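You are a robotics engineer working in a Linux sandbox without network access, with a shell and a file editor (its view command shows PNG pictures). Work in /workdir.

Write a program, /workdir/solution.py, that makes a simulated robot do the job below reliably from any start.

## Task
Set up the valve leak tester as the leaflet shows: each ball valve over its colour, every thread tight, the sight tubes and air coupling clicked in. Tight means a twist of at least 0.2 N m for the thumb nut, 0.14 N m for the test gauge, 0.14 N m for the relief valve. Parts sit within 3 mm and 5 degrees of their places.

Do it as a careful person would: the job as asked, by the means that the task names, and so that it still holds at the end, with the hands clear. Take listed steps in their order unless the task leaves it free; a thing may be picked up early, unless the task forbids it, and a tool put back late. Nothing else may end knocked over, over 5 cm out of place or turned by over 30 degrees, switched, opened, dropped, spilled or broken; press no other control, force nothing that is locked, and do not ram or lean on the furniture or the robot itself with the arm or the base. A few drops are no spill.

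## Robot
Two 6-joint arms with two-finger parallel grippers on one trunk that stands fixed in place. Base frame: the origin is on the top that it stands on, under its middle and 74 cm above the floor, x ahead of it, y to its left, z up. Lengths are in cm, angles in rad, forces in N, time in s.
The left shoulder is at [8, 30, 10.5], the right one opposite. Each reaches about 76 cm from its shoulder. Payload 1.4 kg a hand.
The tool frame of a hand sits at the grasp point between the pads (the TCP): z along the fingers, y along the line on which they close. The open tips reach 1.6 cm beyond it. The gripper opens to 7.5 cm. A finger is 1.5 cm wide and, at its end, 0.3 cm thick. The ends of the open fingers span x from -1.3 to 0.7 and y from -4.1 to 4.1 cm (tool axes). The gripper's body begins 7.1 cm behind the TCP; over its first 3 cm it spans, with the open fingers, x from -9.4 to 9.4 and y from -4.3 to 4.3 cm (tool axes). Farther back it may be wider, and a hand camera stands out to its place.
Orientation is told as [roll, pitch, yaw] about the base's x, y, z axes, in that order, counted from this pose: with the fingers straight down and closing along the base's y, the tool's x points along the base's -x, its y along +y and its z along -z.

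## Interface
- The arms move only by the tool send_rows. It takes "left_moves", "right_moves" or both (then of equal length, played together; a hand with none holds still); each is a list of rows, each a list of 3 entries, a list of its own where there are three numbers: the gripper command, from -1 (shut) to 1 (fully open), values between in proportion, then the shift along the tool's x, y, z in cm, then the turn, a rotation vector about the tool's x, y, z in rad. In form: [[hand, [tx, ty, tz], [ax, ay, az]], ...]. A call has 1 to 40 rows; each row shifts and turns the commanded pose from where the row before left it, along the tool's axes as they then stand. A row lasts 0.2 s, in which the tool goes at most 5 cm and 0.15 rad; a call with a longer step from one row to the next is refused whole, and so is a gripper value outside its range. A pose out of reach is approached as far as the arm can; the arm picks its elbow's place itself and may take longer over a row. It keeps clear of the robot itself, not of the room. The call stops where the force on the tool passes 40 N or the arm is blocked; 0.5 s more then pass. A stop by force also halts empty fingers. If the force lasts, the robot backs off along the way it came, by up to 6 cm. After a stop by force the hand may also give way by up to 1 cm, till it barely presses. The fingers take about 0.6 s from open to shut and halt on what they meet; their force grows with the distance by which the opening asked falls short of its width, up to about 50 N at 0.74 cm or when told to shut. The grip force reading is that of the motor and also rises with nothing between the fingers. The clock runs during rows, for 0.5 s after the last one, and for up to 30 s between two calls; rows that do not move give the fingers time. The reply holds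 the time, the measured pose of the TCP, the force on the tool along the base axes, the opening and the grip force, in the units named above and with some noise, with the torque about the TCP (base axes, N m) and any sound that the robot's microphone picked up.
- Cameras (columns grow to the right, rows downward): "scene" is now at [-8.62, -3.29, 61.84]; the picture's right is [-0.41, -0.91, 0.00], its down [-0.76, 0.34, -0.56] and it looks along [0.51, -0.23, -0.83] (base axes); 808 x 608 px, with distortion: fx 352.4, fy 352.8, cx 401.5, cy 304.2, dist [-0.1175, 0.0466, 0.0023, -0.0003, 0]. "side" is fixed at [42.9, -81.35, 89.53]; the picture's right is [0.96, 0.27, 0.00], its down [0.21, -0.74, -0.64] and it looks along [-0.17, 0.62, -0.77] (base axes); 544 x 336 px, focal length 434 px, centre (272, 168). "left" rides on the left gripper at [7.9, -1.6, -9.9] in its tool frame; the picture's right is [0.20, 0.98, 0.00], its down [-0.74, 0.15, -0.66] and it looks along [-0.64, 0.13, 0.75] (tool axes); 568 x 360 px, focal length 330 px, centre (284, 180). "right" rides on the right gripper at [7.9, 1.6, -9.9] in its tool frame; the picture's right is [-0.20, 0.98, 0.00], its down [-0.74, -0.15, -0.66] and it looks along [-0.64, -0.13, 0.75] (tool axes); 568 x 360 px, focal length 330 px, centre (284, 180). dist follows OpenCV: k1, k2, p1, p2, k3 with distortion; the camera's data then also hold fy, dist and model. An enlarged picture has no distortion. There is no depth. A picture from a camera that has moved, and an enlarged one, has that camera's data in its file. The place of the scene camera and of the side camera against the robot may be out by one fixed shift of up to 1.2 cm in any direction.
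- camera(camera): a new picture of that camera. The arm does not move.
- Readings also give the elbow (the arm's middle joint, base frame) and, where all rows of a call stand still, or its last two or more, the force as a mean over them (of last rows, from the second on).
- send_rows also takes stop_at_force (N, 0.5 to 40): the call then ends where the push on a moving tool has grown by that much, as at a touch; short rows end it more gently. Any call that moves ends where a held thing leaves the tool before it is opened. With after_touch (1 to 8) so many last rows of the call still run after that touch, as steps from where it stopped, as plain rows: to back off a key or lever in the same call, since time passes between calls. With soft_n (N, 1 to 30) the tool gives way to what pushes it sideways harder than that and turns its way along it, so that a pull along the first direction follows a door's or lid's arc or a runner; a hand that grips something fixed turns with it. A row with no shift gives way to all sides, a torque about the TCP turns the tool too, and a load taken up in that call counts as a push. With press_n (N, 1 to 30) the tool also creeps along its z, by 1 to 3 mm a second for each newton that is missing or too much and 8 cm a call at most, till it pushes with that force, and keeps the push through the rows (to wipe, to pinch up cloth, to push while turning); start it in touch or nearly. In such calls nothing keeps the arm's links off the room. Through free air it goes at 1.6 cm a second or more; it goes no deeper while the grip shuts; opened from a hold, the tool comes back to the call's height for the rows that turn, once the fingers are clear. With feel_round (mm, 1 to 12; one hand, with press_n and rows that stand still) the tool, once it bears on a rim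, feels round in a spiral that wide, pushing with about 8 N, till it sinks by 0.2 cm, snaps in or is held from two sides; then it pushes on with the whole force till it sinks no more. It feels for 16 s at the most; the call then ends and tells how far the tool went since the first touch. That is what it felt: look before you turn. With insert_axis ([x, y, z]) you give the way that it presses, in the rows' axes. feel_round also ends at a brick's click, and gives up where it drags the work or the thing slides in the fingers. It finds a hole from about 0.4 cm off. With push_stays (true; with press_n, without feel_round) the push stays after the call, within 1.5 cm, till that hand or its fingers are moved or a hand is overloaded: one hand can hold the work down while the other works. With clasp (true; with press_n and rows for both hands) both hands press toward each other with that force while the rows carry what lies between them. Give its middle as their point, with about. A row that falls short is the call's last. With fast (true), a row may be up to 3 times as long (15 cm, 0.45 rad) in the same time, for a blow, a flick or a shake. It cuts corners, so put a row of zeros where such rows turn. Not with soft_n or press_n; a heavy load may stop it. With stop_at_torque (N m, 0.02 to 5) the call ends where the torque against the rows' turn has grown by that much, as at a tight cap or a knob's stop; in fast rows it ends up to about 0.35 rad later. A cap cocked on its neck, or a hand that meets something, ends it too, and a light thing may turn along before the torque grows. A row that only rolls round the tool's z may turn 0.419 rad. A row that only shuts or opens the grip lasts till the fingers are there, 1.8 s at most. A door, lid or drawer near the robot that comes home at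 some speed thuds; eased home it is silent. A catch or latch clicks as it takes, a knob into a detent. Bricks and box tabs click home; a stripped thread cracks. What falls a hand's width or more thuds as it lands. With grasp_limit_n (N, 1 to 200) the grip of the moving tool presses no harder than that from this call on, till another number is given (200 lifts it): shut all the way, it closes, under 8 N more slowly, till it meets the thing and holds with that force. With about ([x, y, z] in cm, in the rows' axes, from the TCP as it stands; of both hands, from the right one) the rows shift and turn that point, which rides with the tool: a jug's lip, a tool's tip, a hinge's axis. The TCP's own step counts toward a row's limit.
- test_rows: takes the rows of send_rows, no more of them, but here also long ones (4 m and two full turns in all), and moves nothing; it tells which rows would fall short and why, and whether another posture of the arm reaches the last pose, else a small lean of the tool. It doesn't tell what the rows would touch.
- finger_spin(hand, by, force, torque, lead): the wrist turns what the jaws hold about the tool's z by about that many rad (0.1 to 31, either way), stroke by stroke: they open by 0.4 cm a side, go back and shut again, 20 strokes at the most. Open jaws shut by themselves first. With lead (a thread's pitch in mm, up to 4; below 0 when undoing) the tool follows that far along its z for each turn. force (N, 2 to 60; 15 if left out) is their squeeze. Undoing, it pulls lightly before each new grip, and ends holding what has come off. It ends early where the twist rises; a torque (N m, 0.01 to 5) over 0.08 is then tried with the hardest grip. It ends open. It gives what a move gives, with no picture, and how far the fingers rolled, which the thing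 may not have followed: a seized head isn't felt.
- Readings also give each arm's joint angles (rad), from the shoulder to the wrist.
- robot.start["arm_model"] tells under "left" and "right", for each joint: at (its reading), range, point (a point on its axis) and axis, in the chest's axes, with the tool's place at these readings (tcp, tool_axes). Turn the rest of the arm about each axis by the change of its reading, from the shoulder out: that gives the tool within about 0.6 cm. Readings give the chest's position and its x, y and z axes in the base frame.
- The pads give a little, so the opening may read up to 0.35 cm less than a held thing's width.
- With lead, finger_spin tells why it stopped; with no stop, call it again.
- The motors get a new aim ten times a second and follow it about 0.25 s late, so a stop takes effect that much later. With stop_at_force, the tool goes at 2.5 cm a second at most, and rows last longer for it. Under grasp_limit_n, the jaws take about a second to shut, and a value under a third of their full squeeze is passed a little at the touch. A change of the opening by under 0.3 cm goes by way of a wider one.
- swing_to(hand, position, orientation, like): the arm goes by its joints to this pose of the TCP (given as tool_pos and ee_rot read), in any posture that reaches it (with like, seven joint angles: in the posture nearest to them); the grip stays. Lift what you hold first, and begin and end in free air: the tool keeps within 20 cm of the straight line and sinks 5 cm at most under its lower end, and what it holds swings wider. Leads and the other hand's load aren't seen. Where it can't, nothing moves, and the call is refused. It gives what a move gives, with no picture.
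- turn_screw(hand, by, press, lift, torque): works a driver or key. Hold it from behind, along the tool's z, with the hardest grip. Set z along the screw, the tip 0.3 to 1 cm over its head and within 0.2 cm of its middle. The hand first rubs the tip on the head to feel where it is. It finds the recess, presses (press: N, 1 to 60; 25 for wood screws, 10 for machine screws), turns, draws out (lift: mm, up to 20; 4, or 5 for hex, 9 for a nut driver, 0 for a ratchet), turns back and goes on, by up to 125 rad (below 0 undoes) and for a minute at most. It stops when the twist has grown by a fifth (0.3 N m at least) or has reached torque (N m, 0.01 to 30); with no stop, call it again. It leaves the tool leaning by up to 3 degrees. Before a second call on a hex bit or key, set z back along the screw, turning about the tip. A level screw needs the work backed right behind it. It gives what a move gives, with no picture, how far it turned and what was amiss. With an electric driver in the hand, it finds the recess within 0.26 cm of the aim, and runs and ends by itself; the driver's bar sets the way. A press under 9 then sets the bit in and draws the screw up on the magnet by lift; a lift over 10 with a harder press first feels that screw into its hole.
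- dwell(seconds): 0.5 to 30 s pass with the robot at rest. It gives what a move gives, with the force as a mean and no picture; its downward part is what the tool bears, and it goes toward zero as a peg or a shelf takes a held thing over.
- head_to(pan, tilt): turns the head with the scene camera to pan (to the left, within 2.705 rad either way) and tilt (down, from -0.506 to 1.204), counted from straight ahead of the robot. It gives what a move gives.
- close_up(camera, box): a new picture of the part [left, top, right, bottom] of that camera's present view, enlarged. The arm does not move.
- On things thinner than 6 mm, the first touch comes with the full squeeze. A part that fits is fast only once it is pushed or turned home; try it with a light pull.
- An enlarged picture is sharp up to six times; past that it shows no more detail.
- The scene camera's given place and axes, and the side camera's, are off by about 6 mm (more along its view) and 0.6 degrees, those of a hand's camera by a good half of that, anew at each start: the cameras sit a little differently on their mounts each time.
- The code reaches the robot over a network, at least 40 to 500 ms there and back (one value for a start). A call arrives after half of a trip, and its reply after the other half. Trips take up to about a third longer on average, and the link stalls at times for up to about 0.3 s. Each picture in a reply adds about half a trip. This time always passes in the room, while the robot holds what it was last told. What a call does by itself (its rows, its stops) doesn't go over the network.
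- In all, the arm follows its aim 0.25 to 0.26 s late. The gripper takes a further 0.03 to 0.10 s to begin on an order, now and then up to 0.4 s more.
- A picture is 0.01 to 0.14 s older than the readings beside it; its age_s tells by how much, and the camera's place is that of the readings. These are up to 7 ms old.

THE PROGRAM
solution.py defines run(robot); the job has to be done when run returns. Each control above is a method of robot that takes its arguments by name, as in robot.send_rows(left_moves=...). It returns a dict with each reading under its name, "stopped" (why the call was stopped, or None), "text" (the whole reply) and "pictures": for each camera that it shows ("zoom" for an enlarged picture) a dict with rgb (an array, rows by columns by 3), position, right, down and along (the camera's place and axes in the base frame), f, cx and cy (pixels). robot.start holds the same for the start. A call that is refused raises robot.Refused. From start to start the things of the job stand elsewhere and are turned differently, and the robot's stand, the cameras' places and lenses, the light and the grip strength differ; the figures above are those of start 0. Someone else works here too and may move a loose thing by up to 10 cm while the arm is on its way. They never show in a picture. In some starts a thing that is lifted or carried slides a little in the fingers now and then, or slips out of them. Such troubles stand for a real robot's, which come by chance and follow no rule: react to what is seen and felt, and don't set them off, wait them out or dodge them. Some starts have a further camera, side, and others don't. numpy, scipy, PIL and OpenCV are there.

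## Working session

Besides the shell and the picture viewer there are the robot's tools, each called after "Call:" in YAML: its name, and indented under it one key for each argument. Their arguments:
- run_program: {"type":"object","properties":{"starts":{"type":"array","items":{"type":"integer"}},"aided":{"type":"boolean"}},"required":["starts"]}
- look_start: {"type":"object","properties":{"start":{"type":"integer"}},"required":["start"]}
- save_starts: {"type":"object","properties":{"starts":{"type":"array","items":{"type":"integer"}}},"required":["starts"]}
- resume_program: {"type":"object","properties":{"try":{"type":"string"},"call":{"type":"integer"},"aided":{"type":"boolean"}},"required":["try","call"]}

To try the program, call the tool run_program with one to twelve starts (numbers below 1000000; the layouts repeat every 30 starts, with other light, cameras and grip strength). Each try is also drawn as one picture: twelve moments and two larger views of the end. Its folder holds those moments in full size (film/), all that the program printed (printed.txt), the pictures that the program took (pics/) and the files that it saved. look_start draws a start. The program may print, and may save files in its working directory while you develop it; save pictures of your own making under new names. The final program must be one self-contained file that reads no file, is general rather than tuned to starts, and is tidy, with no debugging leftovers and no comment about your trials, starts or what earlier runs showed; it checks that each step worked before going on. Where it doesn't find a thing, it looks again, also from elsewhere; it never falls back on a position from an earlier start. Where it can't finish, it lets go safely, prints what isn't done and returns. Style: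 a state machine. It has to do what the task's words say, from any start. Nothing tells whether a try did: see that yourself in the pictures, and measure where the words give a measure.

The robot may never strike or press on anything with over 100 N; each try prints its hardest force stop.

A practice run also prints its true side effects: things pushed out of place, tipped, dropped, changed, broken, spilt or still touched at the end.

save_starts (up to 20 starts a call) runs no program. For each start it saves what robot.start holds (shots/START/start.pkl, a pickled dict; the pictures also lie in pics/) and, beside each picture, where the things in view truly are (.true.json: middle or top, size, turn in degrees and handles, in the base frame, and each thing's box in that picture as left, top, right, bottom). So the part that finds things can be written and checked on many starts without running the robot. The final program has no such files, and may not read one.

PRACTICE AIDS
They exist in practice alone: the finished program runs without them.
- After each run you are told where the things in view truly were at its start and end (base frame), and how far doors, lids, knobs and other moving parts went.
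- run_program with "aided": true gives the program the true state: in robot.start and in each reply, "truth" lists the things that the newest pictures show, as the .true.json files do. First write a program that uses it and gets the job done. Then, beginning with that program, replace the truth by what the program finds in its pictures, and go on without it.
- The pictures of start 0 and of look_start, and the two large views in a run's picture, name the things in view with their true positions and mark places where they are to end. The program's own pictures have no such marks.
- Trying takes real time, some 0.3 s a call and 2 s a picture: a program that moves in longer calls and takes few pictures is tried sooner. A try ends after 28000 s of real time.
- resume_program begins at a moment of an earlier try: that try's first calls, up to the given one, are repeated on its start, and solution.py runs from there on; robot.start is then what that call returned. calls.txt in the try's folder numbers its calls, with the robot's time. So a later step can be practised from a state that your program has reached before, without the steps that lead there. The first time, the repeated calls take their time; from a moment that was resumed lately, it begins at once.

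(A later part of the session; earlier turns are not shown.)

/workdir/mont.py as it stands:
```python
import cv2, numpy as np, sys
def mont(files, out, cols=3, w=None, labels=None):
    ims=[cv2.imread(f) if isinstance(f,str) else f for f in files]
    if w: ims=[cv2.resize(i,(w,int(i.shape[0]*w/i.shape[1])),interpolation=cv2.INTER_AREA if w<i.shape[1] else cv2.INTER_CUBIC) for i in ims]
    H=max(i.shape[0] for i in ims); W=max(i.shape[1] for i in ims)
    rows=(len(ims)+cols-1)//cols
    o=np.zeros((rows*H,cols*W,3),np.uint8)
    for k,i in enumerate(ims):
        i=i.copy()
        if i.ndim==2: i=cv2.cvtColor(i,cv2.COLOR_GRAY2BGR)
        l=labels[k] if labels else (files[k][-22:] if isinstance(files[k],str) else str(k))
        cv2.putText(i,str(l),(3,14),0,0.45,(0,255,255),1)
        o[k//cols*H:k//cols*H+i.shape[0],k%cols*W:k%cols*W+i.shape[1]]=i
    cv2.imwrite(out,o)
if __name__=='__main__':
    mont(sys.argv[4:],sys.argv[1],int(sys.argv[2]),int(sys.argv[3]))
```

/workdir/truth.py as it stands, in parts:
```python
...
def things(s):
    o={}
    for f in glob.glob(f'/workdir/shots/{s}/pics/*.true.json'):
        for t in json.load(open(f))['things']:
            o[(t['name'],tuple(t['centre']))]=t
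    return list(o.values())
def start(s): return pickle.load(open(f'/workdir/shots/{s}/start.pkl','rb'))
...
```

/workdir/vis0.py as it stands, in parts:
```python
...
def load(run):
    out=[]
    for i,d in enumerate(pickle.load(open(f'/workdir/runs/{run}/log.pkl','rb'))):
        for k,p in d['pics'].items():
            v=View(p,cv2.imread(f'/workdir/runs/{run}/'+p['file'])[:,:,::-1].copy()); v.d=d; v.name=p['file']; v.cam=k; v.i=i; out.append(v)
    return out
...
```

View /workdir/tmp/a.png

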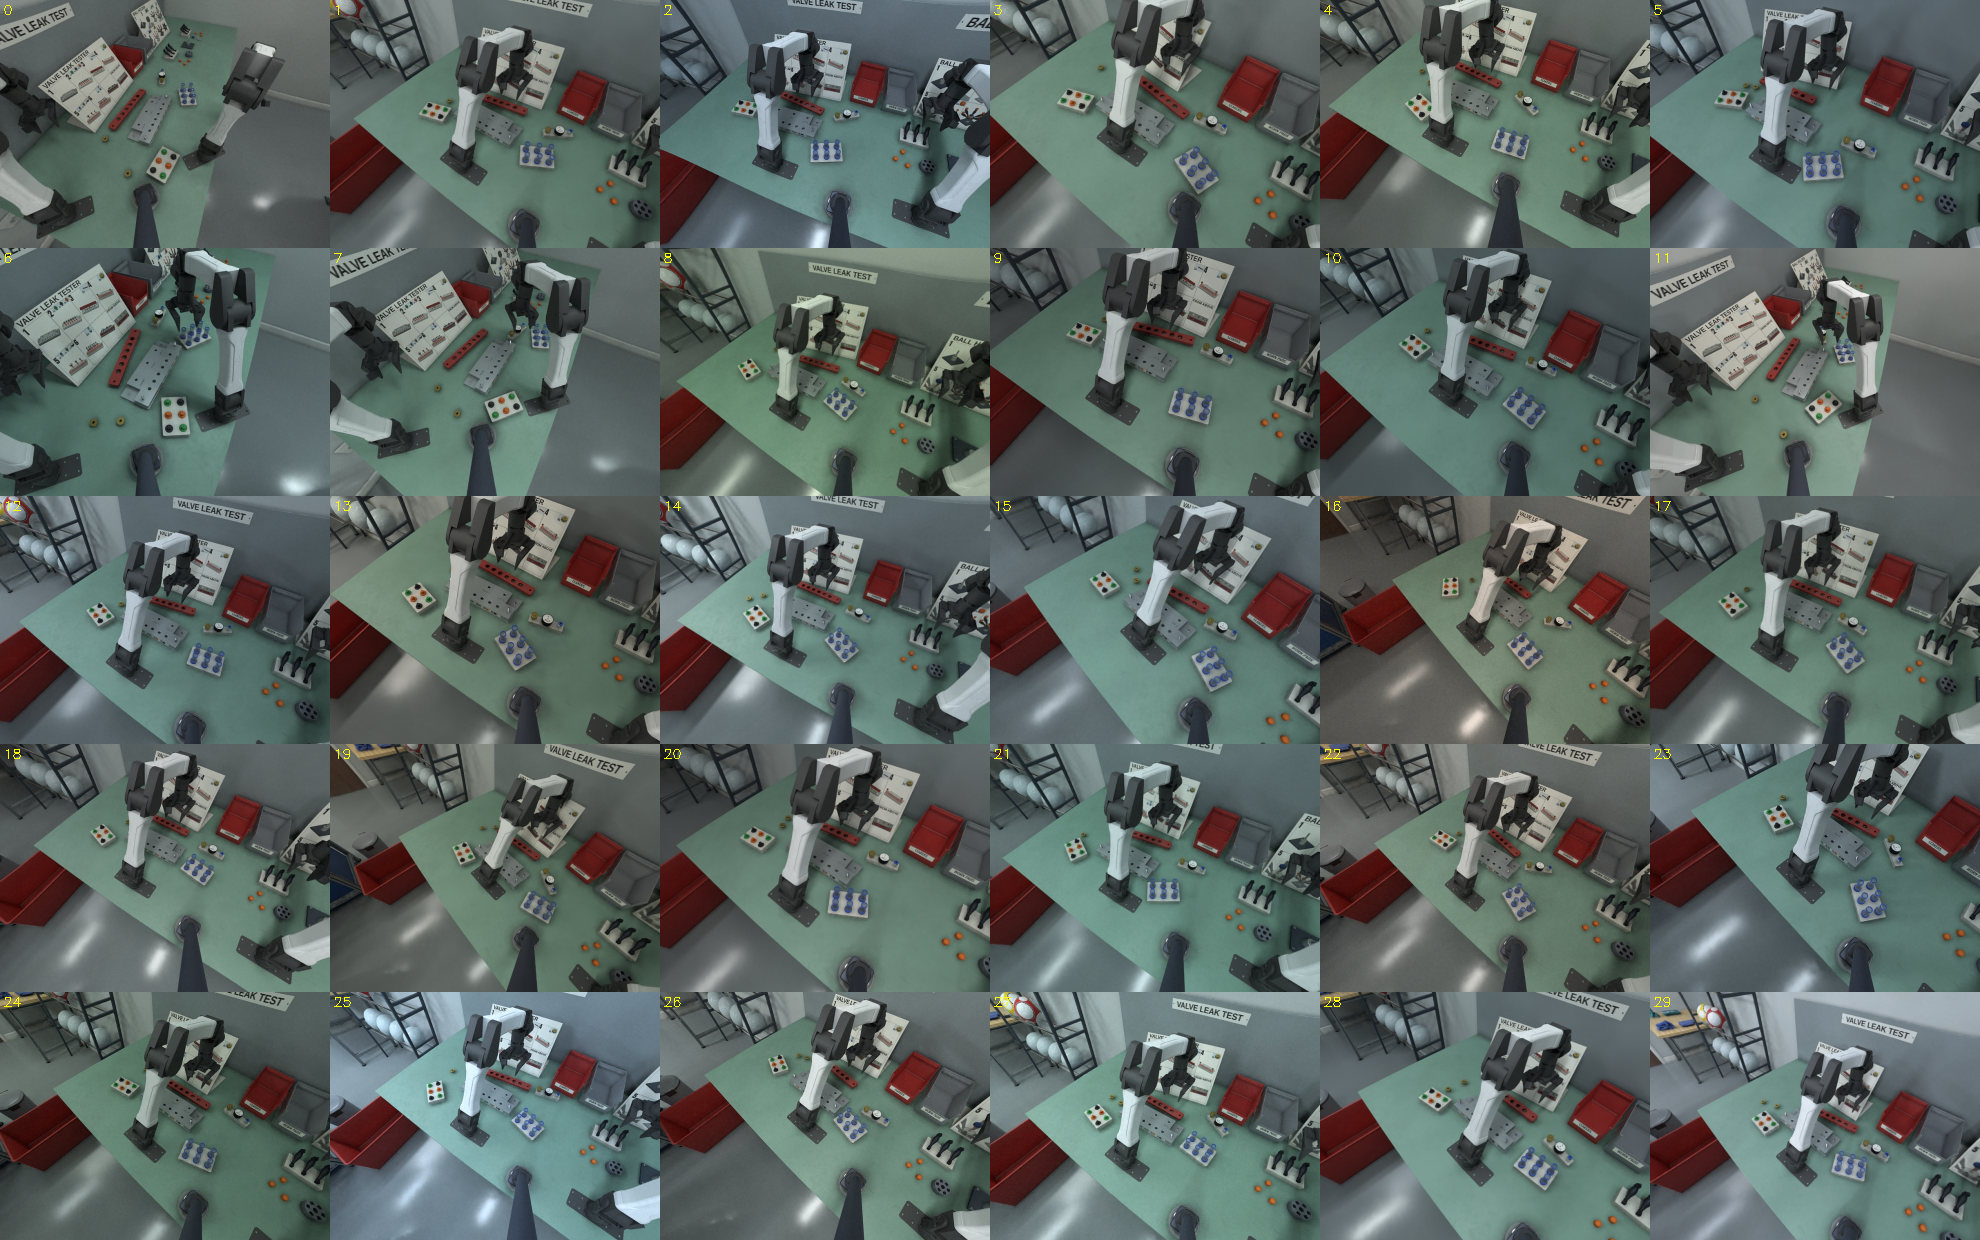

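```bash
cd /workdir; cat > col0.py <<'E'
from vis0 import *; from mont import mont; import truth
def logc(rgb):
    f=np.log(rgb.astype(np.float32)+4); return np.stack([f[...,0]-f[...,1],f[...,2]-f[...,1],f.mean(-1)],-1)
def mat(rgb):
    c=logc(cv2.blur(rgb,(5,5)))[::3,::3].reshape(-1,3); c=c[(c[:,0]<-.12)&(c[:,0]-c[:,1]<.1)&(c[:,1]>-.35)&(c[:,2]>3.8)]
    if len(c)<300: return None,0
    m=np.median(c,0)
    for _ in range(5):
        k=np.linalg.norm((c-m)[:,:2],axis=1)<.06; m=np.median(c[k],0)
    return m,k.sum()
if __name__=='__main__':
  for s in range(0,30,2):
    st=truth.start(s); print(s,[ (k,np.round(mat(p['rgb'])[0],2).tolist() if mat(p['rgb'])[0] is not None else None,int(mat(p['rgb'])[1])) for k,p in st['pictures'].items()])
  for r in ['006_start2','006_start3']:
    for v in load(r): m,n=mat(v.rgb); print(r,v.name,None if m is None else np.round(m,2),n)
E
python3 col0.py; python3 mont.py tmp/a.png 4 500 runs/006_start{2,3,6,7}/x00{1,3,8}_cam_[lr]*.png runs/006_start{2,3,6,7}/x012_cam*.png runs/006_start{2,3,6,7}/x025_cam*.png
```

```text
0 [('scene', [-0.23000000417232513, -0.11999999731779099, 4.650000095367432], 15060), ('right', [-0.2800000011920929, -0.09000000357627869, 4.619999885559082], 9258), ('left', [-0.2800000011920929, -0.09000000357627869, 4.75], 8204), ('side', [-0.23000000417232513, -0.10000000149011612, 4.710000038146973], 5556)]
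2 [('scene', [-0.14000000059604645, 0.07999999821186066, 4.610000133514404], 18359), ('right', [-0.3799999952316284, 0.0, 4.579999923706055], 9574), ('left', [-0.33000001311302185, 0.0, 4.599999904632568], 6190), ('side', [-0.17000000178813934, 0.10000000149011612, 4.480000019073486], 10741)]
4 [('scene', [-0.23999999463558197, -0.14000000059604645, 4.78000020980835], 17287), ('right', [-0.23999999463558197, -0.15000000596046448, 4.579999923706055], 9227), ('left', [-0.25, -0.14000000059604645, 4.610000133514404], 9228), ('side', [-0.15000000596046448, 0.0, 4.400000095367432], 5360)]
6 [('scene', [-0.15000000596046448, 0.019999999552965164, 4.630000114440918], 20372), ('right', [-0.3199999928474426, -0.09000000357627869, 4.769999980926514], 10624), ('left', [-0.2800000011920929, -0.10000000149011612, 4.510000228881836], 11286), ('side', [-0.2800000011920929, -0.11999999731779099, 4.659999847412109], 5277)]
8 [('scene', [-0.28999999165534973, -0.20000000298023224, 4.710000038146973], 14858), ('right', [-0.25999999046325684, -0.07000000029802322, 4.570000171661377], 9743), ('left', [-0.28999999165534973, -0.05999999865889549, 4.690000057220459], 6027), ('side', [-0.14000000059604645, 0.05000000074505806, 4.519999980926514], 6670)]
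10 [('scene', [-0.28999999165534973, -0.07999999821186066, 4.650000095367432], 20054), ('right', [-0.3199999928474426, -0.07000000029802322, 4.420000076293945], 8553), ('left', [-0.28999999165534973, -0.07000000029802322, 4.619999885559082], 6017), ('side', [-0.14000000059604645, 0.03999999910593033, 4.409999847412109], 9434)]
12 [('scene', [-0.2800000011920929, -0.05000000074505806, 4.690000057220459], 17011), ('right', [-0.2800000011920929, -0.05999999865889549, 4.599999904632568], 8988), ('left', [-0.2800000011920929, -0.07000000029802322, 4.639999866485596], 9812), ('side', [-0.27000001072883606, -0.07999999821186066, 4.739999771118164], 6990)]
14 [('scene', [-0.27000001072883606, -0.07000000029802322, 4.789999961853027], 14448), ('right', [-0.2800000011920929, -0.07000000029802322, 4.440000057220459], 9656), ('left', [-0.23000000417232513, -0.07999999821186066, 4.699999809265137], 8151), ('side', [-0.25999999046325684, -0.05999999865889549, 4.789999961853027], 3170)]
16 [('scene', [-0.1599999964237213, -0.17000000178813934, 4.739999771118164], 13867), ('right', [-0.25, -0.12999999523162842, 4.75], 9843), ('left', [-0.25, -0.12999999523162842, 4.579999923706055], 9547), ('side', [-0.27000001072883606, -0.10999999940395355, 4.800000190734863], 3889)]
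18 [('scene', [-0.23000000417232513, -0.10999999940395355, 4.809999942779541], 15070), ('right', [-0.23000000417232513, -0.14000000059604645, 4.550000190734863], 9229), ('left', [-0.25, -0.10000000149011612, 4.730000019073486], 9308), ('side', [-0.2800000011920929, -0.11999999731779099, 4.760000228881836], 7399)]
20 [('scene', [-0.23000000417232513, -0.10999999940395355, 4.75], 19411), ('right', [-0.25, -0.07999999821186066, 4.550000190734863], 9308), ('left', [-0.23999999463558197, -0.07999999821186066, 4.710000038146973], 8199), ('side', [-0.23000000417232513, -0.10000000149011612, 4.599999904632568], 6567)]
22 [('scene', [-0.20000000298023224, -0.14000000059604645, 4.710000038146973], 14225), ('right', [-0.2800000011920929, -0.10999999940395355, 4.409999847412109], 9502), ('left', [-0.20000000298023224, -0.1599999964237213, 4.550000190734863], 8046), ('side', [-0.25, -0.11999999731779099, 4.670000076293945], 7086)]
24 [('scene', [-0.28999999165534973, -0.14000000059604645, 4.599999904632568], 15233), ('right', [-0.20000000298023224, -0.1899999976158142, 4.389999866485596], 9187), ('left', [-0.25, -0.15000000596046448, 4.429999828338623], 6088), ('side', [-0.25999999046325684, -0.15000000596046448, 4.590000152587891], 4334)]
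26 [('scene', [-0.25, -0.10999999940395355, 4.820000171661377], 15843), ('right', [-0.25, -0.11999999731779099, 4.630000114440918], 9666), ('left', [-0.25, -0.10000000149011612, 4.730000019073486], 8962), ('side', [-0.27000001072883606, -0.10999999940395355, 4.760000228881836], 9045)]
28 [('scene', [-0.25999999046325684, -0.07999999821186066, 4.840000152587891], 17563), ('right', [-0.23000000417232513, -0.12999999523162842, 4.559999942779541], 9798), ('left', [-0.25999999046325684, -0.09000000357627869, 4.75], 6501), ('side', [-0.23000000417232513, -0.10999999940395355, 4.75], 7660)]
006_start2 x001_cam_left.png [-0.17  0.11  4.57] 7764
006_start2 x003_cam_left.png [-0.34  0.    4.59] 12739
006_start2 x004_zoom_zoom.png [-0.13  0.05  4.71] 5378
006_start2 x005_cam_scene.png [-0.14  0.08  4.59] 17481
006_start2 x006_zoom_zoom.png [-0.3  -0.03  4.58] 22820
006_start2 x008_cam_left.png [-0.35  0.    4.5 ] 12438
006_start2 x009_zoom_zoom.png [-0.35  0.    4.15] 17375
006_start2 x012_cam_left.png [-0.34  0.    4.68] 10029
006_start2 x013_zoom_zoom.png [-0.33  0.    4.38] 10193
006_start2 x015_cam_left.png [-0.34  0.    4.73] 10374
006_start2 x017_cam_left.png [-0.34  0.    4.7 ] 10800
006_start2 x019_cam_left.png [-0.34  0.    4.7 ] 10959
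006_start2 x021_cam_left.png [-0.34  0.    4.76] 11154
006_start2 x022_zoom_zoom.png [-0.33  0.    4.26] 7635
006_start2 x025_cam_left.png [-0.33  0.    4.62] 9634
006_start2 x026_zoom_zoom.png [-0.33  0.    4.35] 14759
006_start2 x027_zoom_zoom.png [-0.3  -0.03  4.41] 16398
006_start3 x001_cam_left.png [-0.31 -0.08  4.66] 7944
006_start3 x003_cam_left.png [-0.29 -0.07  4.88] 13322
006_start3 x004_zoom_zoom.png [-0.29 -0.07  4.67] 6105
006_start3 x005_cam_scene.png [-0.24 -0.12  4.72] 21620
006_start3 x006_zoom_zoom.png [-0.25 -0.12  4.56] 23626
006_start3 x008_cam_left.png [-0.31 -0.08  4.79] 15209
006_start3 x009_zoom_zoom.png [-0.31 -0.08  4.62] 18608
006_start3 x012_cam_left.png [-0.32 -0.08  4.76] 8946
006_start3 x013_zoom_zoom.png [-0.32 -0.08  4.41] 8308
006_start3 x015_cam_left.png [-0.32 -0.08  4.77] 9389
006_start3 x017_cam_left.png [-0.32 -0.08  4.79] 9405
006_start3 x019_cam_left.png [-0.32 -0.08  4.69] 9720
006_start3 x021_cam_left.png [-0.32 -0.08  4.69] 9814
006_start3 x022_zoom_zoom.png [-0.32 -0.08  4.63] 5945
006_start3 x025_cam_left.png [-0.32 -0.08  4.7 ] 12209
006_start3 x026_zoom_zoom.png [-0.31 -0.08  4.51] 14941
006_start3 x027_zoom_zoom.png [-0.25 -0.13  4.43] 22904
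```

View /workdir/tmp/a.png

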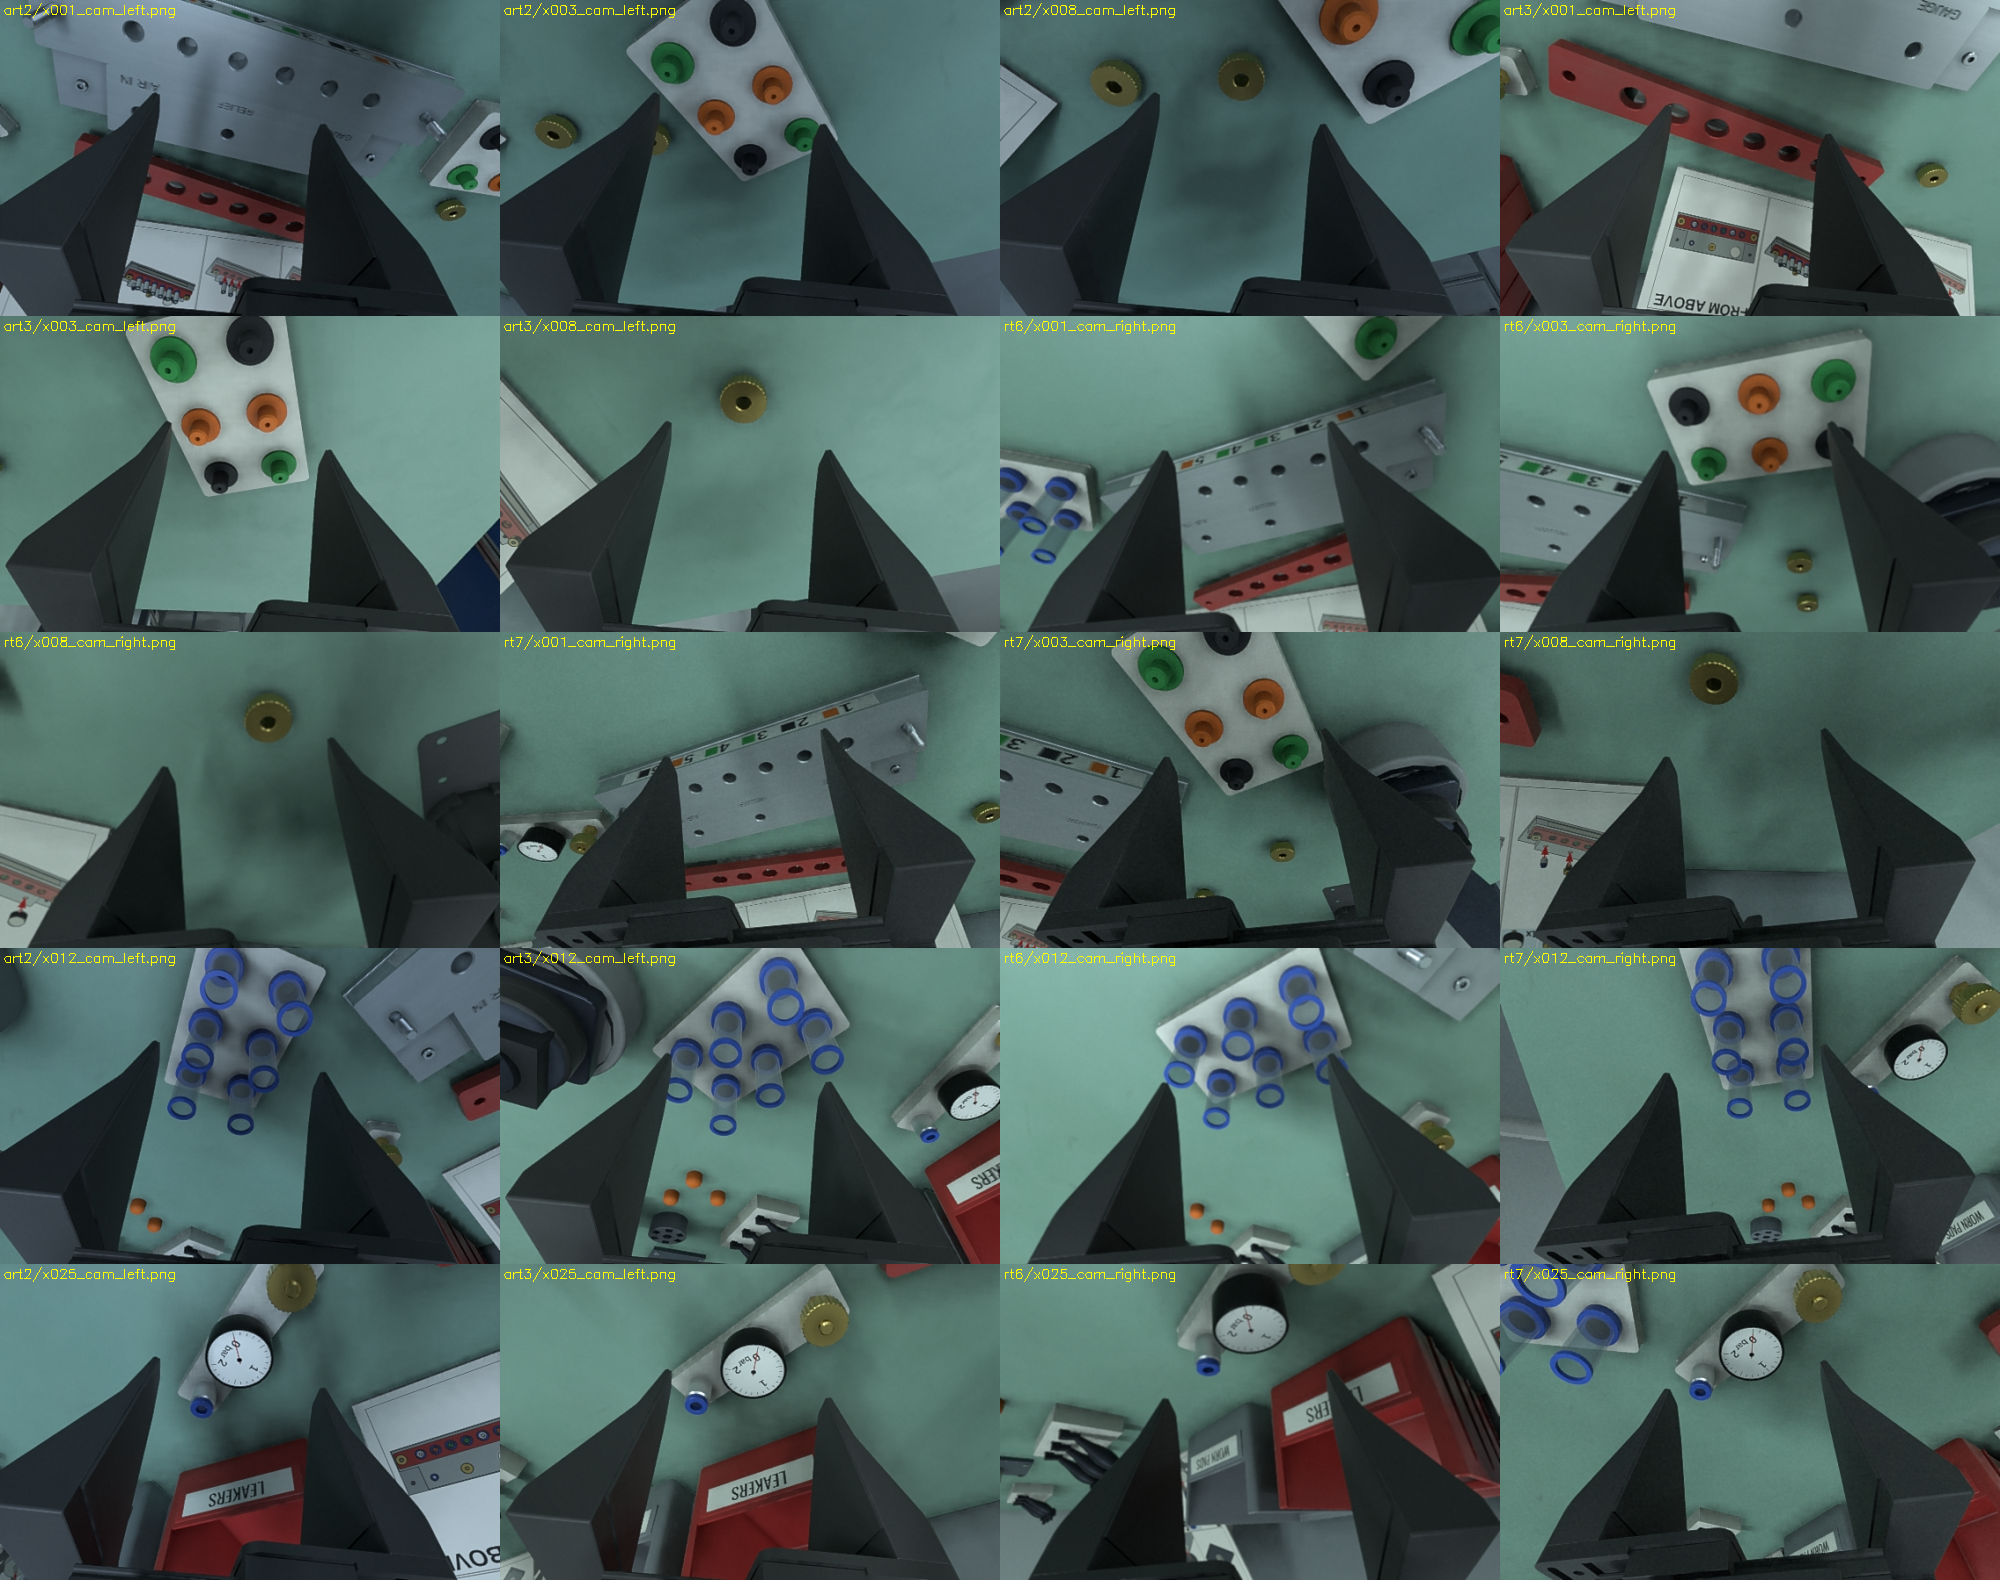

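```bash
cd /workdir; python3 - <<'E'
from mont import mont
import cv2,numpy as np
def g(f,box=None):
    i=cv2.imread(f); 
    if box: i=i[box[1]:box[3],box[0]:box[2]]
    return (255*(i/255.)**.7).astype(np.uint8)
mont([g('runs/006_start2/x027_zoom_zoom.png',(180,400,560,609)),g('runs/003_start0/z7_zoom.png',(200,60,600,560)),g('runs/006_start3/x026_zoom_zoom.png'),g('runs/006_start7/x026_zoom_zoom.png'),g('runs/006_start3/x013_zoom_zoom.png'),g('runs/006_start3/x004_zoom_zoom.png')],'tmp/a.png',3,660)
E
```

```text
(no output)
```

View /workdir/tmp/a.png

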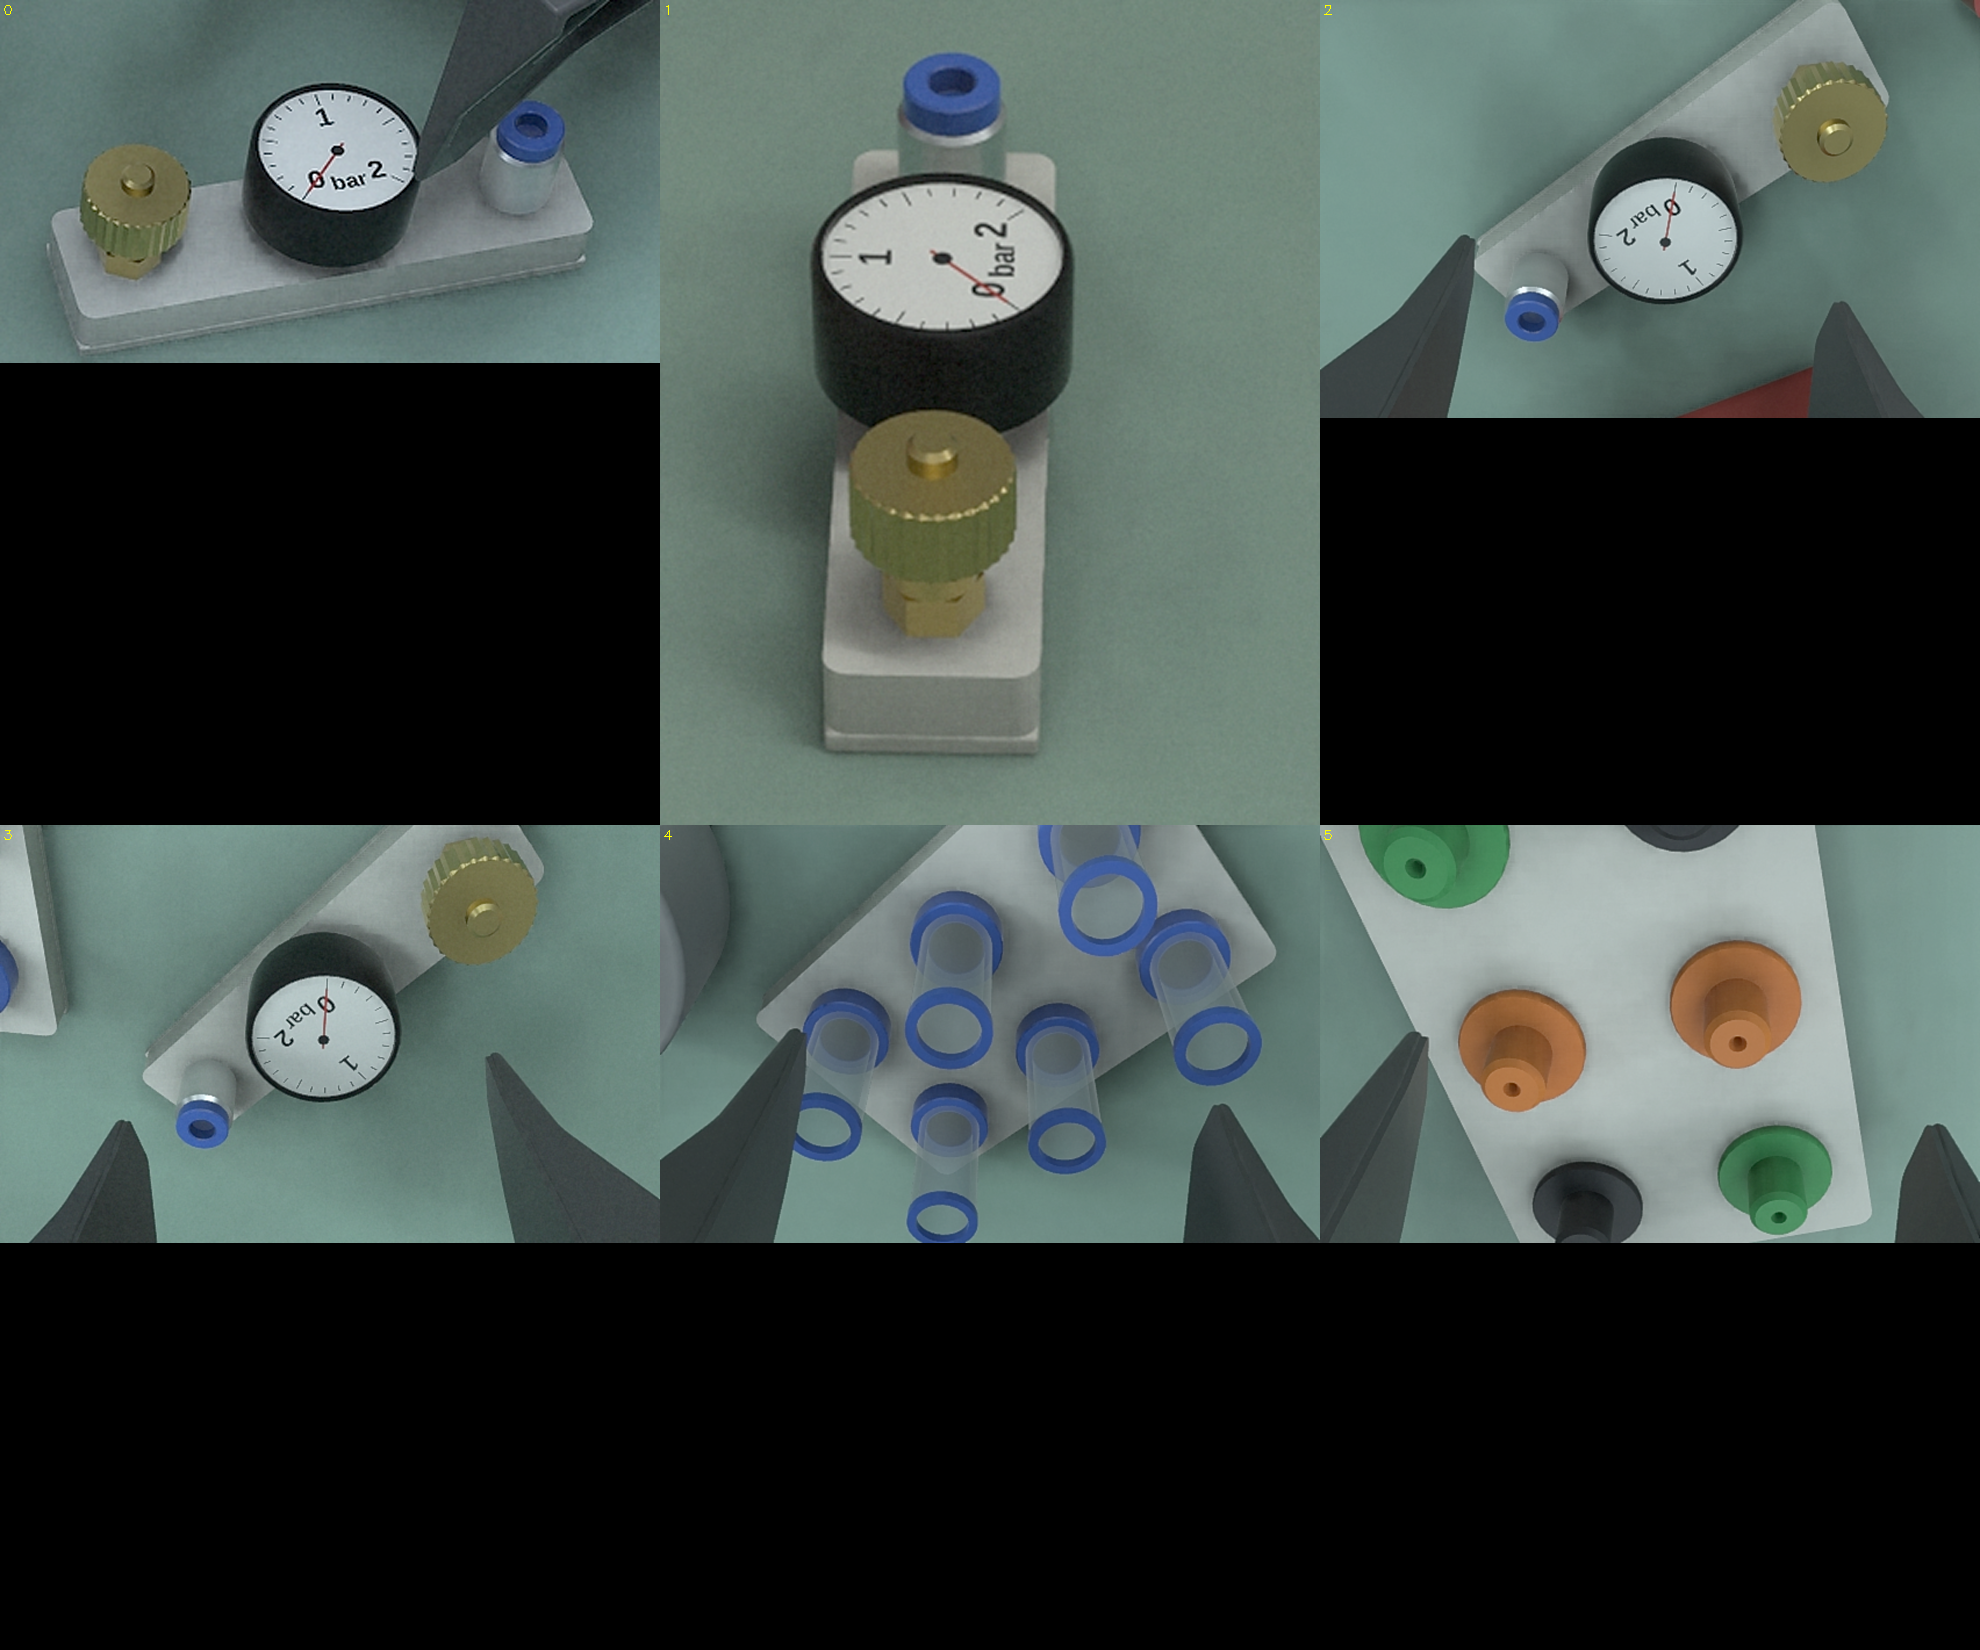

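```bash
mkdir -p /workdir/src; cd /workdir; cat > src/a_head.py <<'E'
"""Sets up the valve leak tester: valves, clamp plate, thumb nuts, fittings, sight tubes.

Lengths are in cm, angles in rad, forces in N.  Every thing has a small edge and colour
model.  A Kalman filter fits these models to the pictures and, along with the places of
the things, learns how far the arm and its camera are from what the motors read.
"""
import cv2
import numpy as np
from scipy.spatial import ConvexHull
from scipy.spatial.transform import Rotation

PI = np.pi
UP = np.array([0., 0., 1.])
FINGERS_DOWN = np.diag([-1., 1., -1.])


# ---------------------------------------------------------------- frames

def rot(vector):
    return cv2.Rodrigues(np.asarray(vector, float))[0]


def rot_x(angle):
    return rot([angle, 0, 0])


def rot_y(angle):
    return rot([0, angle, 0])


def rot_z(angle):
    return rot([0, 0, angle])


def turn_of(matrix):
    return Rotation.from_matrix(matrix).as_rotvec()


def frame(place=(0, 0, 0), axes=np.eye(3)):
    pose = np.eye(4)
    pose[:3, :3], pose[:3, 3] = axes, place
    return pose


def inverse(pose):
    return frame(-pose[:3, :3].T @ pose[:3, 3], pose[:3, :3].T)


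def apply(pose, points):
    return np.asarray(points, float) @ pose[:3, :3].T + pose[:3, 3]


def shifted(pose, step):
    return frame(pose[:3, 3] + step, pose[:3, :3])


def norm(vector):
    return np.linalg.norm(vector, axis=-1)


def unit(vector):
    return vector / (norm(vector)[..., None] + 1e-12)


def lean_of(pose):
    """Angle between the z axis of a pose and the vertical."""
    return np.arccos(np.clip(pose[2, 2], -1, 1))


# ---------------------------------------------------------------- kinematics

class Kinematics:
    """Joints: yaw, shoulder, elbow, wrist pitch, wrist yaw, roll; alike for both arms."""
    LOW = np.array([-2.58, -1.535, 0.30, -1.535, 0.035, -2.059])
    HIGH = np.array([2.58, 2.059, 3.054, 1.535, 3.106, 2.059])
    WRIST_TO_TCP = np.array([-4.4, 0, -16.63])
    LINK_MASSES = (1.3, 1.0, 0.45, 0.4, 0.7)

    def __init__(self, hand):
        self.side = 1. if hand == 'left' else -1.
        self.base = np.array([6, 30 * self.side, 10.5])

    def from_reading(self, angles):
        q = np.array(angles, float)[[0, 1, 3, 4, 5, 6]]
        q[0] *= -self.side
        q[4] = self.side * (q[4] - PI / 2) + PI / 2
        q[5] *= self.side
        return q

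    def chain(self, q):
        """The tool's pose, and a point and the axis of each joint."""
        column = rot_z(q[0])
        shoulder = self.base + column @ [2, 0, 0]
        upper = column @ rot_y(q[1])
        elbow = shoulder + upper @ [0, 0, 26.4]
        fore = upper @ rot_y(q[2] - PI / 2)
        pitch = elbow + fore @ [24.5, 0, 6.0]
        link = fore @ rot_y(q[3] - PI / 2)
        wrist = pitch + link @ [0, 0, -7.4]
        hand = link @ rot_x(q[4] - PI / 2) @ rot_z(q[5])
        tool = frame(wrist + hand @ self.WRIST_TO_TCP, hand @ FINGERS_DOWN)
        points = np.array([self.base, shoulder, elbow, pitch, wrist, wrist])
        axes = np.array([UP, column[:, 1], column[:, 1], column[:, 1], link[:, 0], hand[:, 2]])
        return tool, points, axes

    def forward(self, q):
        return self.chain(q)[0]

    def solve(self, tool):
        """Joint angles for a pose; the elbow falls below its range if the pose is too far."""
        hand = tool[:3, :3] @ FINGERS_DOWN
        wrist = tool[:3, 3] - hand @ self.WRIST_TO_TCP - self.base
        yaw = np.arctan2(wrist[1], wrist[0])
        local = rot_z(-yaw) @ hand
        pitch = np.arctan2(local[0, 2], local[2, 2])
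        out = np.hypot(wrist[0], wrist[1]) - 2 + 7.4 * np.sin(pitch)
        high = wrist[2] + 7.4 * np.cos(pitch)
        upper, fore = 26.4, np.hypot(24.5, 6)
        bend = np.arccos(np.clip((out ** 2 + high ** 2 - upper ** 2 - fore ** 2) / (2 * upper * fore), -1, 1))
        shoulder = np.arctan2(out, high) - np.arctan2(fore * np.sin(bend), upper + fore * np.cos(bend))
        elbow = bend + np.arctan2(6, 24.5)
        return np.array([yaw, shoulder, elbow, pitch + PI - shoulder - elbow,
                         PI / 2 - np.arcsin(np.clip(local[1, 2], -1, 1)), np.arctan2(local[1, 0], local[1, 1])])

    def margin(self, q):
        return min((q - self.LOW).min(), (self.HIGH - q).min())

    def weight_torques(self, q):
        tool, points, axes = self.chain(q)
        centres = [(points[1] + points[2]) / 2, (points[2] + points[3]) / 2, points[3], points[4],
                   apply(tool, [-3, 0, -9])]
        torques = np.zeros(6)
        for link, (mass, centre) in enumerate(zip(self.LINK_MASSES, centres)):
            lever = (np.cross(centre - points, -0.098 * mass * UP) * axes).sum(1)
            torques[:link + 2] += lever[:link + 2]
        return torques

    def bearing(self, place):
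        return np.arctan2(place[1] - self.base[1], place[0] - self.base[0])

    def distance(self, place):
        return norm(np.asarray(place)[:2] - self.base[:2])

    def around(self, bearing, distance, height):
        return np.array([self.base[0] + distance * np.cos(bearing), self.base[1] + distance * np.sin(bearing), height])

    def pose(self, place, yaw=0., tilt=0.):
        """Fingers down, turned by yaw from the outward direction and tipped about the closing line."""
        return frame(place, rot_z(self.bearing(place) + yaw) @ rot_y(-tilt) @ FINGERS_DOWN)
E
cat > src/b_shape.py <<'E'


# ---------------------------------------------------------------- models of the things

MAT, GREY, BLACK, ORANGE, GREEN, BLUE, RED, BRASS = range(8)


def ring(radius, height, centre=(0, 0), count=24):
    angle = (np.arange(count) + .5) * 2 * PI / count
    outward = np.c_[np.cos(angle), np.sin(angle), np.zeros(count)]
    return outward * radius + [*centre, height], outward


class Shape:
    """Edges, coloured spots and solids of one rigid thing, in its own frame."""

    def __init__(self):
        self.edges = np.zeros((0, 9))     # point, direction, side from which it shows
        self.spots = np.zeros((0, 7))     # point, side from which it shows, colour
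        self.walls = []                   # cylinders whose outline shows: x, y, radius, bottom, top
        self.drums = []                   # cylinders that hide what lies behind
        self.blocks = []                  # convex solids, as planes

    def add_edges(self, points, direction, side=(0, 0, 0)):
        self.edges = np.vstack([self.edges, np.hstack(np.broadcast_arrays(points, direction, side))])

    def add_spots(self, points, colour, side=UP):
        points, side = np.broadcast_arrays(np.atleast_2d(points), side)
        self.spots = np.vstack([self.spots, np.c_[points, side, np.full(len(points), colour)]])

    def line(self, start, end, count, trim=.4):
        start, end = np.array(start, float), np.array(end, float)
        along = trim + (np.arange(count) + .5) / count * (norm(end - start) - 2 * trim)
        self.add_edges(start + along[:, None] * unit(end - start), unit(end - start))

    def outline(self, corners, height, counts, trim=.4):
        for start, end, count in zip(corners, corners[1:] + corners[:1], counts):
            self.line([*start, height], [*end, height], count, trim)

    def circle(self, radius, height, centre=(0, 0), count=20, facing=0):
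        points, outward = ring(radius, height, centre, count)
        self.add_edges(points, np.cross(UP, outward), outward * facing)

    def solid(self, corners):
        planes = np.unique(np.round(ConvexHull(corners).equations, 5), axis=0)
        self.blocks.append(planes + [0, 0, 0, .03])

    def box(self, xs, ys, zs):
        self.solid([(x, y, z) for x in xs for y in ys for z in zs])

    def slab(self, half_length, half_width, bottom, top, counts, trim):
        corners = [(-half_length, -half_width), (half_length, -half_width),
                   (half_length, half_width), (-half_length, half_width)]
        self.outline(corners, top, counts * 2, trim)
        self.box((-half_length, half_length), (-half_width, half_width), (bottom, top))

    def drum(self, radius, bottom, top, colour=None, centre=(0, 0), count=24, solid=True, rims=(1, 1)):
        self.walls.append((*centre, radius, bottom, top))
        if solid:
            self.drums.append((*centre, radius - .03, bottom + .02, top - .02))
        if rims[0]:
            self.circle(radius, bottom, centre, count, facing=1)
        if rims[1]:
            self.circle(radius, top, centre, count)
        if colour is not None:
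            points, outward = ring(radius, (bottom + top) / 2, centre, 12)
            self.add_spots(points, colour, outward)

    def face(self, radius, height, colour, centre=(0, 0), count=10):
        self.add_spots(ring(radius, height, centre, count)[0], colour)

    def edges_from(self, eye):
        """All edges as seen from a point, with the outlines of the cylinders."""
        edges = [self.edges]
        for x, y, radius, bottom, top in self.walls:
            to_eye = eye[:2] - [x, y]
            spread = np.arccos(min(1., radius / (norm(to_eye) + 1e-9)))
            count = 1 if top - bottom < .55 else 5
            heights = bottom + (np.arange(count) + 1) / (count + 1) * (top - bottom)
            for angle in np.arctan2(to_eye[1], to_eye[0]) + np.array([-spread, spread]):
                edges.append([[x + radius * np.cos(angle), y + radius * np.sin(angle), z, 0, 0, 1, 0, 0, 0]
                              for z in heights])
        return np.vstack(edges)

    def hides(self, eye, points):
        """Which of the points lie behind this shape, seen from the eye."""
        rays = points - eye + 1e-9
        hidden = np.zeros(len(points), bool)
        for planes in self.blocks:
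            slope = rays @ planes[:, :3].T
            reach = -(planes[:, :3] @ eye + planes[:, 3]) / slope
            hidden |= np.where(slope < 0, reach, 0).max(1).clip(0) < np.where(slope > 0, reach, 1).min(1).clip(None, 1)
        for x, y, radius, bottom, top in self.drums:
            offset, square = eye[:2] - [x, y], (rays[:, :2] ** 2).sum(1)
            middle = -(rays[:, :2] @ offset) / square
            half = np.sqrt((middle ** 2 - (offset @ offset - radius ** 2) / square).clip(0))
            levels = (np.array([[bottom], [top]]) - eye[2]) / rays[:, 2]
            hidden |= np.maximum(middle - half, levels.min(0)).clip(0) < np.minimum(middle + half, levels.max(0)).clip(None, 1)
        return hidden
E
cat > dev_models.py <<'E'
# parametrised models for fitting dimensions (development only)
exec(open('/workdir/src/a_head.py').read()); exec(open('/workdir/src/b_shape.py').read())
import pickle
np.set_printoptions(suppress=True,linewidth=200)
def valve(s,g,c,z,col=GREEN):
    s.drum(g['vr'],z,z+g['vf'],None,c,28); s.drum(g['sr'],z+g['vf'],z+g['vh']-g['sc'],col,c,16,rims=(1,0)); s.circle(g['sr']-g['sc'],z+g['vh'],c,16); s.circle(g['hr'],z+g['vh'],c,8)
def tube(s,g,c,z):
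    s.drum(g['cr'],z,z+g['ch'],BLUE,c,28); s.drum(g['tr'],z+g['th']-g['tt'],z+g['th'],BLUE,c,28,solid=False); s.circle(g['ti'],z+g['th'],c,24); s.circle(g['ti'],z+g['th']-g['tt'],c,24,facing=-1); s.circle(g['ci'],z+g['ch'],c,16)
def tray(s,g,k):
    s.slab(g[k+'L'],g[k+'W'],0,g[k+'H'],[30,20 if k!='f' else 8],.6)
def valves(g):
    s=Shape(); tray(s,g,'v')
    for x in(-4.6,0,4.6):
        for y in(-2.3,2.3): valve(s,g,(x,y),g['vH'])
    return s
def tubes(g):
    s=Shape(); tray(s,g,'t')
    for x in(-4.6,0,4.6):
        for y in(-2.3,2.3): tube(s,g,(x,y),g['tH'])
    return s
def fittings(g):
    s=Shape(); tray(s,g,'f'); z=g['fH']
    c=(g['gx'],0); s.drum(g['gr'],z+g['g0'],z+g['g1'],BLACK,c,40,rims=(1,0)); s.circle(g['gr']-.03,z+g['g1'],c,40,facing=-1); s.circle(g['gd'],z+g['g1'],c,40)
    c=(g['rx'],0); s.drum(g['rr'],z+g['r0'],z+g['r1'],BRASS,c,32); s.drum(g['pr'],z+g['r1'],z+g['r2'],None,c,12); s.drum(g['xr'],z,z+g['r0'],None,c,12,rims=(1,0))
    c=(g['cx'],0); s.drum(g['ar'],z,z+g['a0'],GREY,c,20); s.drum(g['br'],z+g['a1'],z+g['a2'],BLUE,c,20); s.circle(g['bi'],z+g['a2'],c,12)
    return s
def plate(g):
    s=Shape(); s.slab(g['pL'],g['pW'],1.2,2.4,[60,8],.7)
    for a,b in(((-g['pL'],-g['pW']),(g['pL'],-g['pW'])),((-g['pL'],g['pW']),(g['pL'],g['pW']))): s.line([*a,g['pb']],[*b,g['pb']],40,.7)
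    for i in range(6): s.circle(g['ph'],2.4,(3.6*(i-2.5),0),24)
    for k in(-1,1): s.circle(g['ps'],2.4,(k*g['px'],0),16)
    return s
def nut(g):
    s=Shape(); s.drum(g['nr'],g['n0'],1.5,BRASS,count=32,rims=(1,0)); s.circle(g['nt'],1.5,count=32); s.circle(g['nh'],1.5,count=16); return s
G=dict(vr=1.35,vf=.3,sr=.65,sc=.06,vh=2.0,hr=.17,vL=7.,vW=4.7,vH=2.0, cr=1.25,ch=.8,tr=1.05,th=5.1,tt=.4,ti=.8,ci=.9,tL=7.,tW=4.7,tH=1.8,
 fL=7.2,fW=1.7,fH=1.7,gx=0.,gr=2.1,g0=.7,g1=2.8,gd=1.93,rx=-5.3,rr=1.3,r0=1.5,r1=2.7,pr=.4,r2=3.1,xr=.8,cx=5.6,ar=.85,a0=1.9,br=.8,a1=2.1,a2=2.6,bi=.4,
 pL=15.2,pW=2.2,pb=1.2,ph=1.,ps=.5,px=13.87,nr=1.33,n0=.5,nt=1.25,nh=.45)
E
python3 - <<'E'
import pickle,numpy as np,truth
for s in (0,2,3,6,7,9,12):
    T=truth.things(s)
    print(s,[(t['name'],t['centre'],t.get('size'),t['yaw']) for t in T if t['name'] not in('sight tube','ball valve','thumb nut')][:12])
print([t for t in truth.things(3) if t['name']=='ball valve'][:6])
E
```

```text
0 [('clamp plate', [45.5, -6.4, 1.8], [30.4, 4.4, 1.2], -50.0), ('test gauge', [61.9, -33.3, 2.6], [4.2, 4.2, 3.9], -25.0)]
2 [('clamp plate', [41.6, 34.9, 1.8], [30.4, 4.4, 1.2], -100.0), ('test gauge', [40.8, 7.7, 2.6], [4.2, 4.2, 3.9], -58.0), ('relief valve', [38.2, 11.9, 2.7], [2.6, 2.6, 4.2], -58.0)]
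3 [('clamp plate', [32.8, 31.4, 1.8], [30.4, 4.4, 1.2], -101.0), ('test gauge', [32.5, 7.1, 2.6], [4.2, 4.2, 3.9], -83.0)]
6 [('clamp plate', [42.5, -3.4, 1.8], [30.4, 4.4, 1.2], -31.0), ('test gauge', [61.4, -24.3, 2.6], [4.2, 4.2, 3.9], -39.0)]
7 [('clamp plate', [44.3, -2.5, 1.8], [30.4, 4.4, 1.2], -53.0), ('test gauge', [48.2, -31.7, 2.6], [4.2, 4.2, 3.9], -61.0)]
9 [('clamp plate', [43.1, 31.4, 1.8], [30.4, 4.4, 1.2], -80.0), ('test gauge', [44.3, 5.6, 2.6], [4.2, 4.2, 3.9], -90.0)]
12 [('clamp plate', [43.5, 35.8, 1.8], [30.4, 4.4, 1.2], -80.0), ('test gauge', [42.5, 7.4, 2.6], [4.2, 4.2, 3.9], -59.0)]
[{'name': 'ball valve', 'centre': [7.8, 58.0, 2.3], 'size': [2.7, 2.7, 3.4], 'yaw': -164.0, 'tilt': 0, 'foot_top_z': [0.6, 4.0]}, {'name': 'ball valve', 'centre': [10.9, 63.7, 2.3], 'size': [2.7, 2.7, 3.4], 'yaw': -164.0, 'tilt': 0, 'foot_top_z': [0.6, 4.0]}, {'name': 'ball valve', 'centre': [13.5, 54.8, 2.3], 'size': [2.7, 2.7, 3.4], 'yaw': -164.0, 'tilt': 0, 'foot_top_z': [0.6, 4.0]}, {'name': 'ball valve', 'centre': [6.5, 62.4, 2.3], 'size': [2.7, 2.7, 3.4], 'yaw': -164.0, 'tilt': 0, 'foot_top_z': [0.6, 4.0]}, {'name': 'ball valve', 'centre': [12.2, 59.3, 2.3], 'size': [2.7, 2.7, 3.4], 'yaw': -164.0, 'tilt': 0, 'foot_top_z': [0.6, 4.0]}, {'name': 'ball valve', 'centre': [9.1, 53.5, 2.3], 'size': [2.7, 2.7, 3.4], 'yaw': -164.0, 'tilt': 0, 'foot_top_z': [0.6, 4.0]}]
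```

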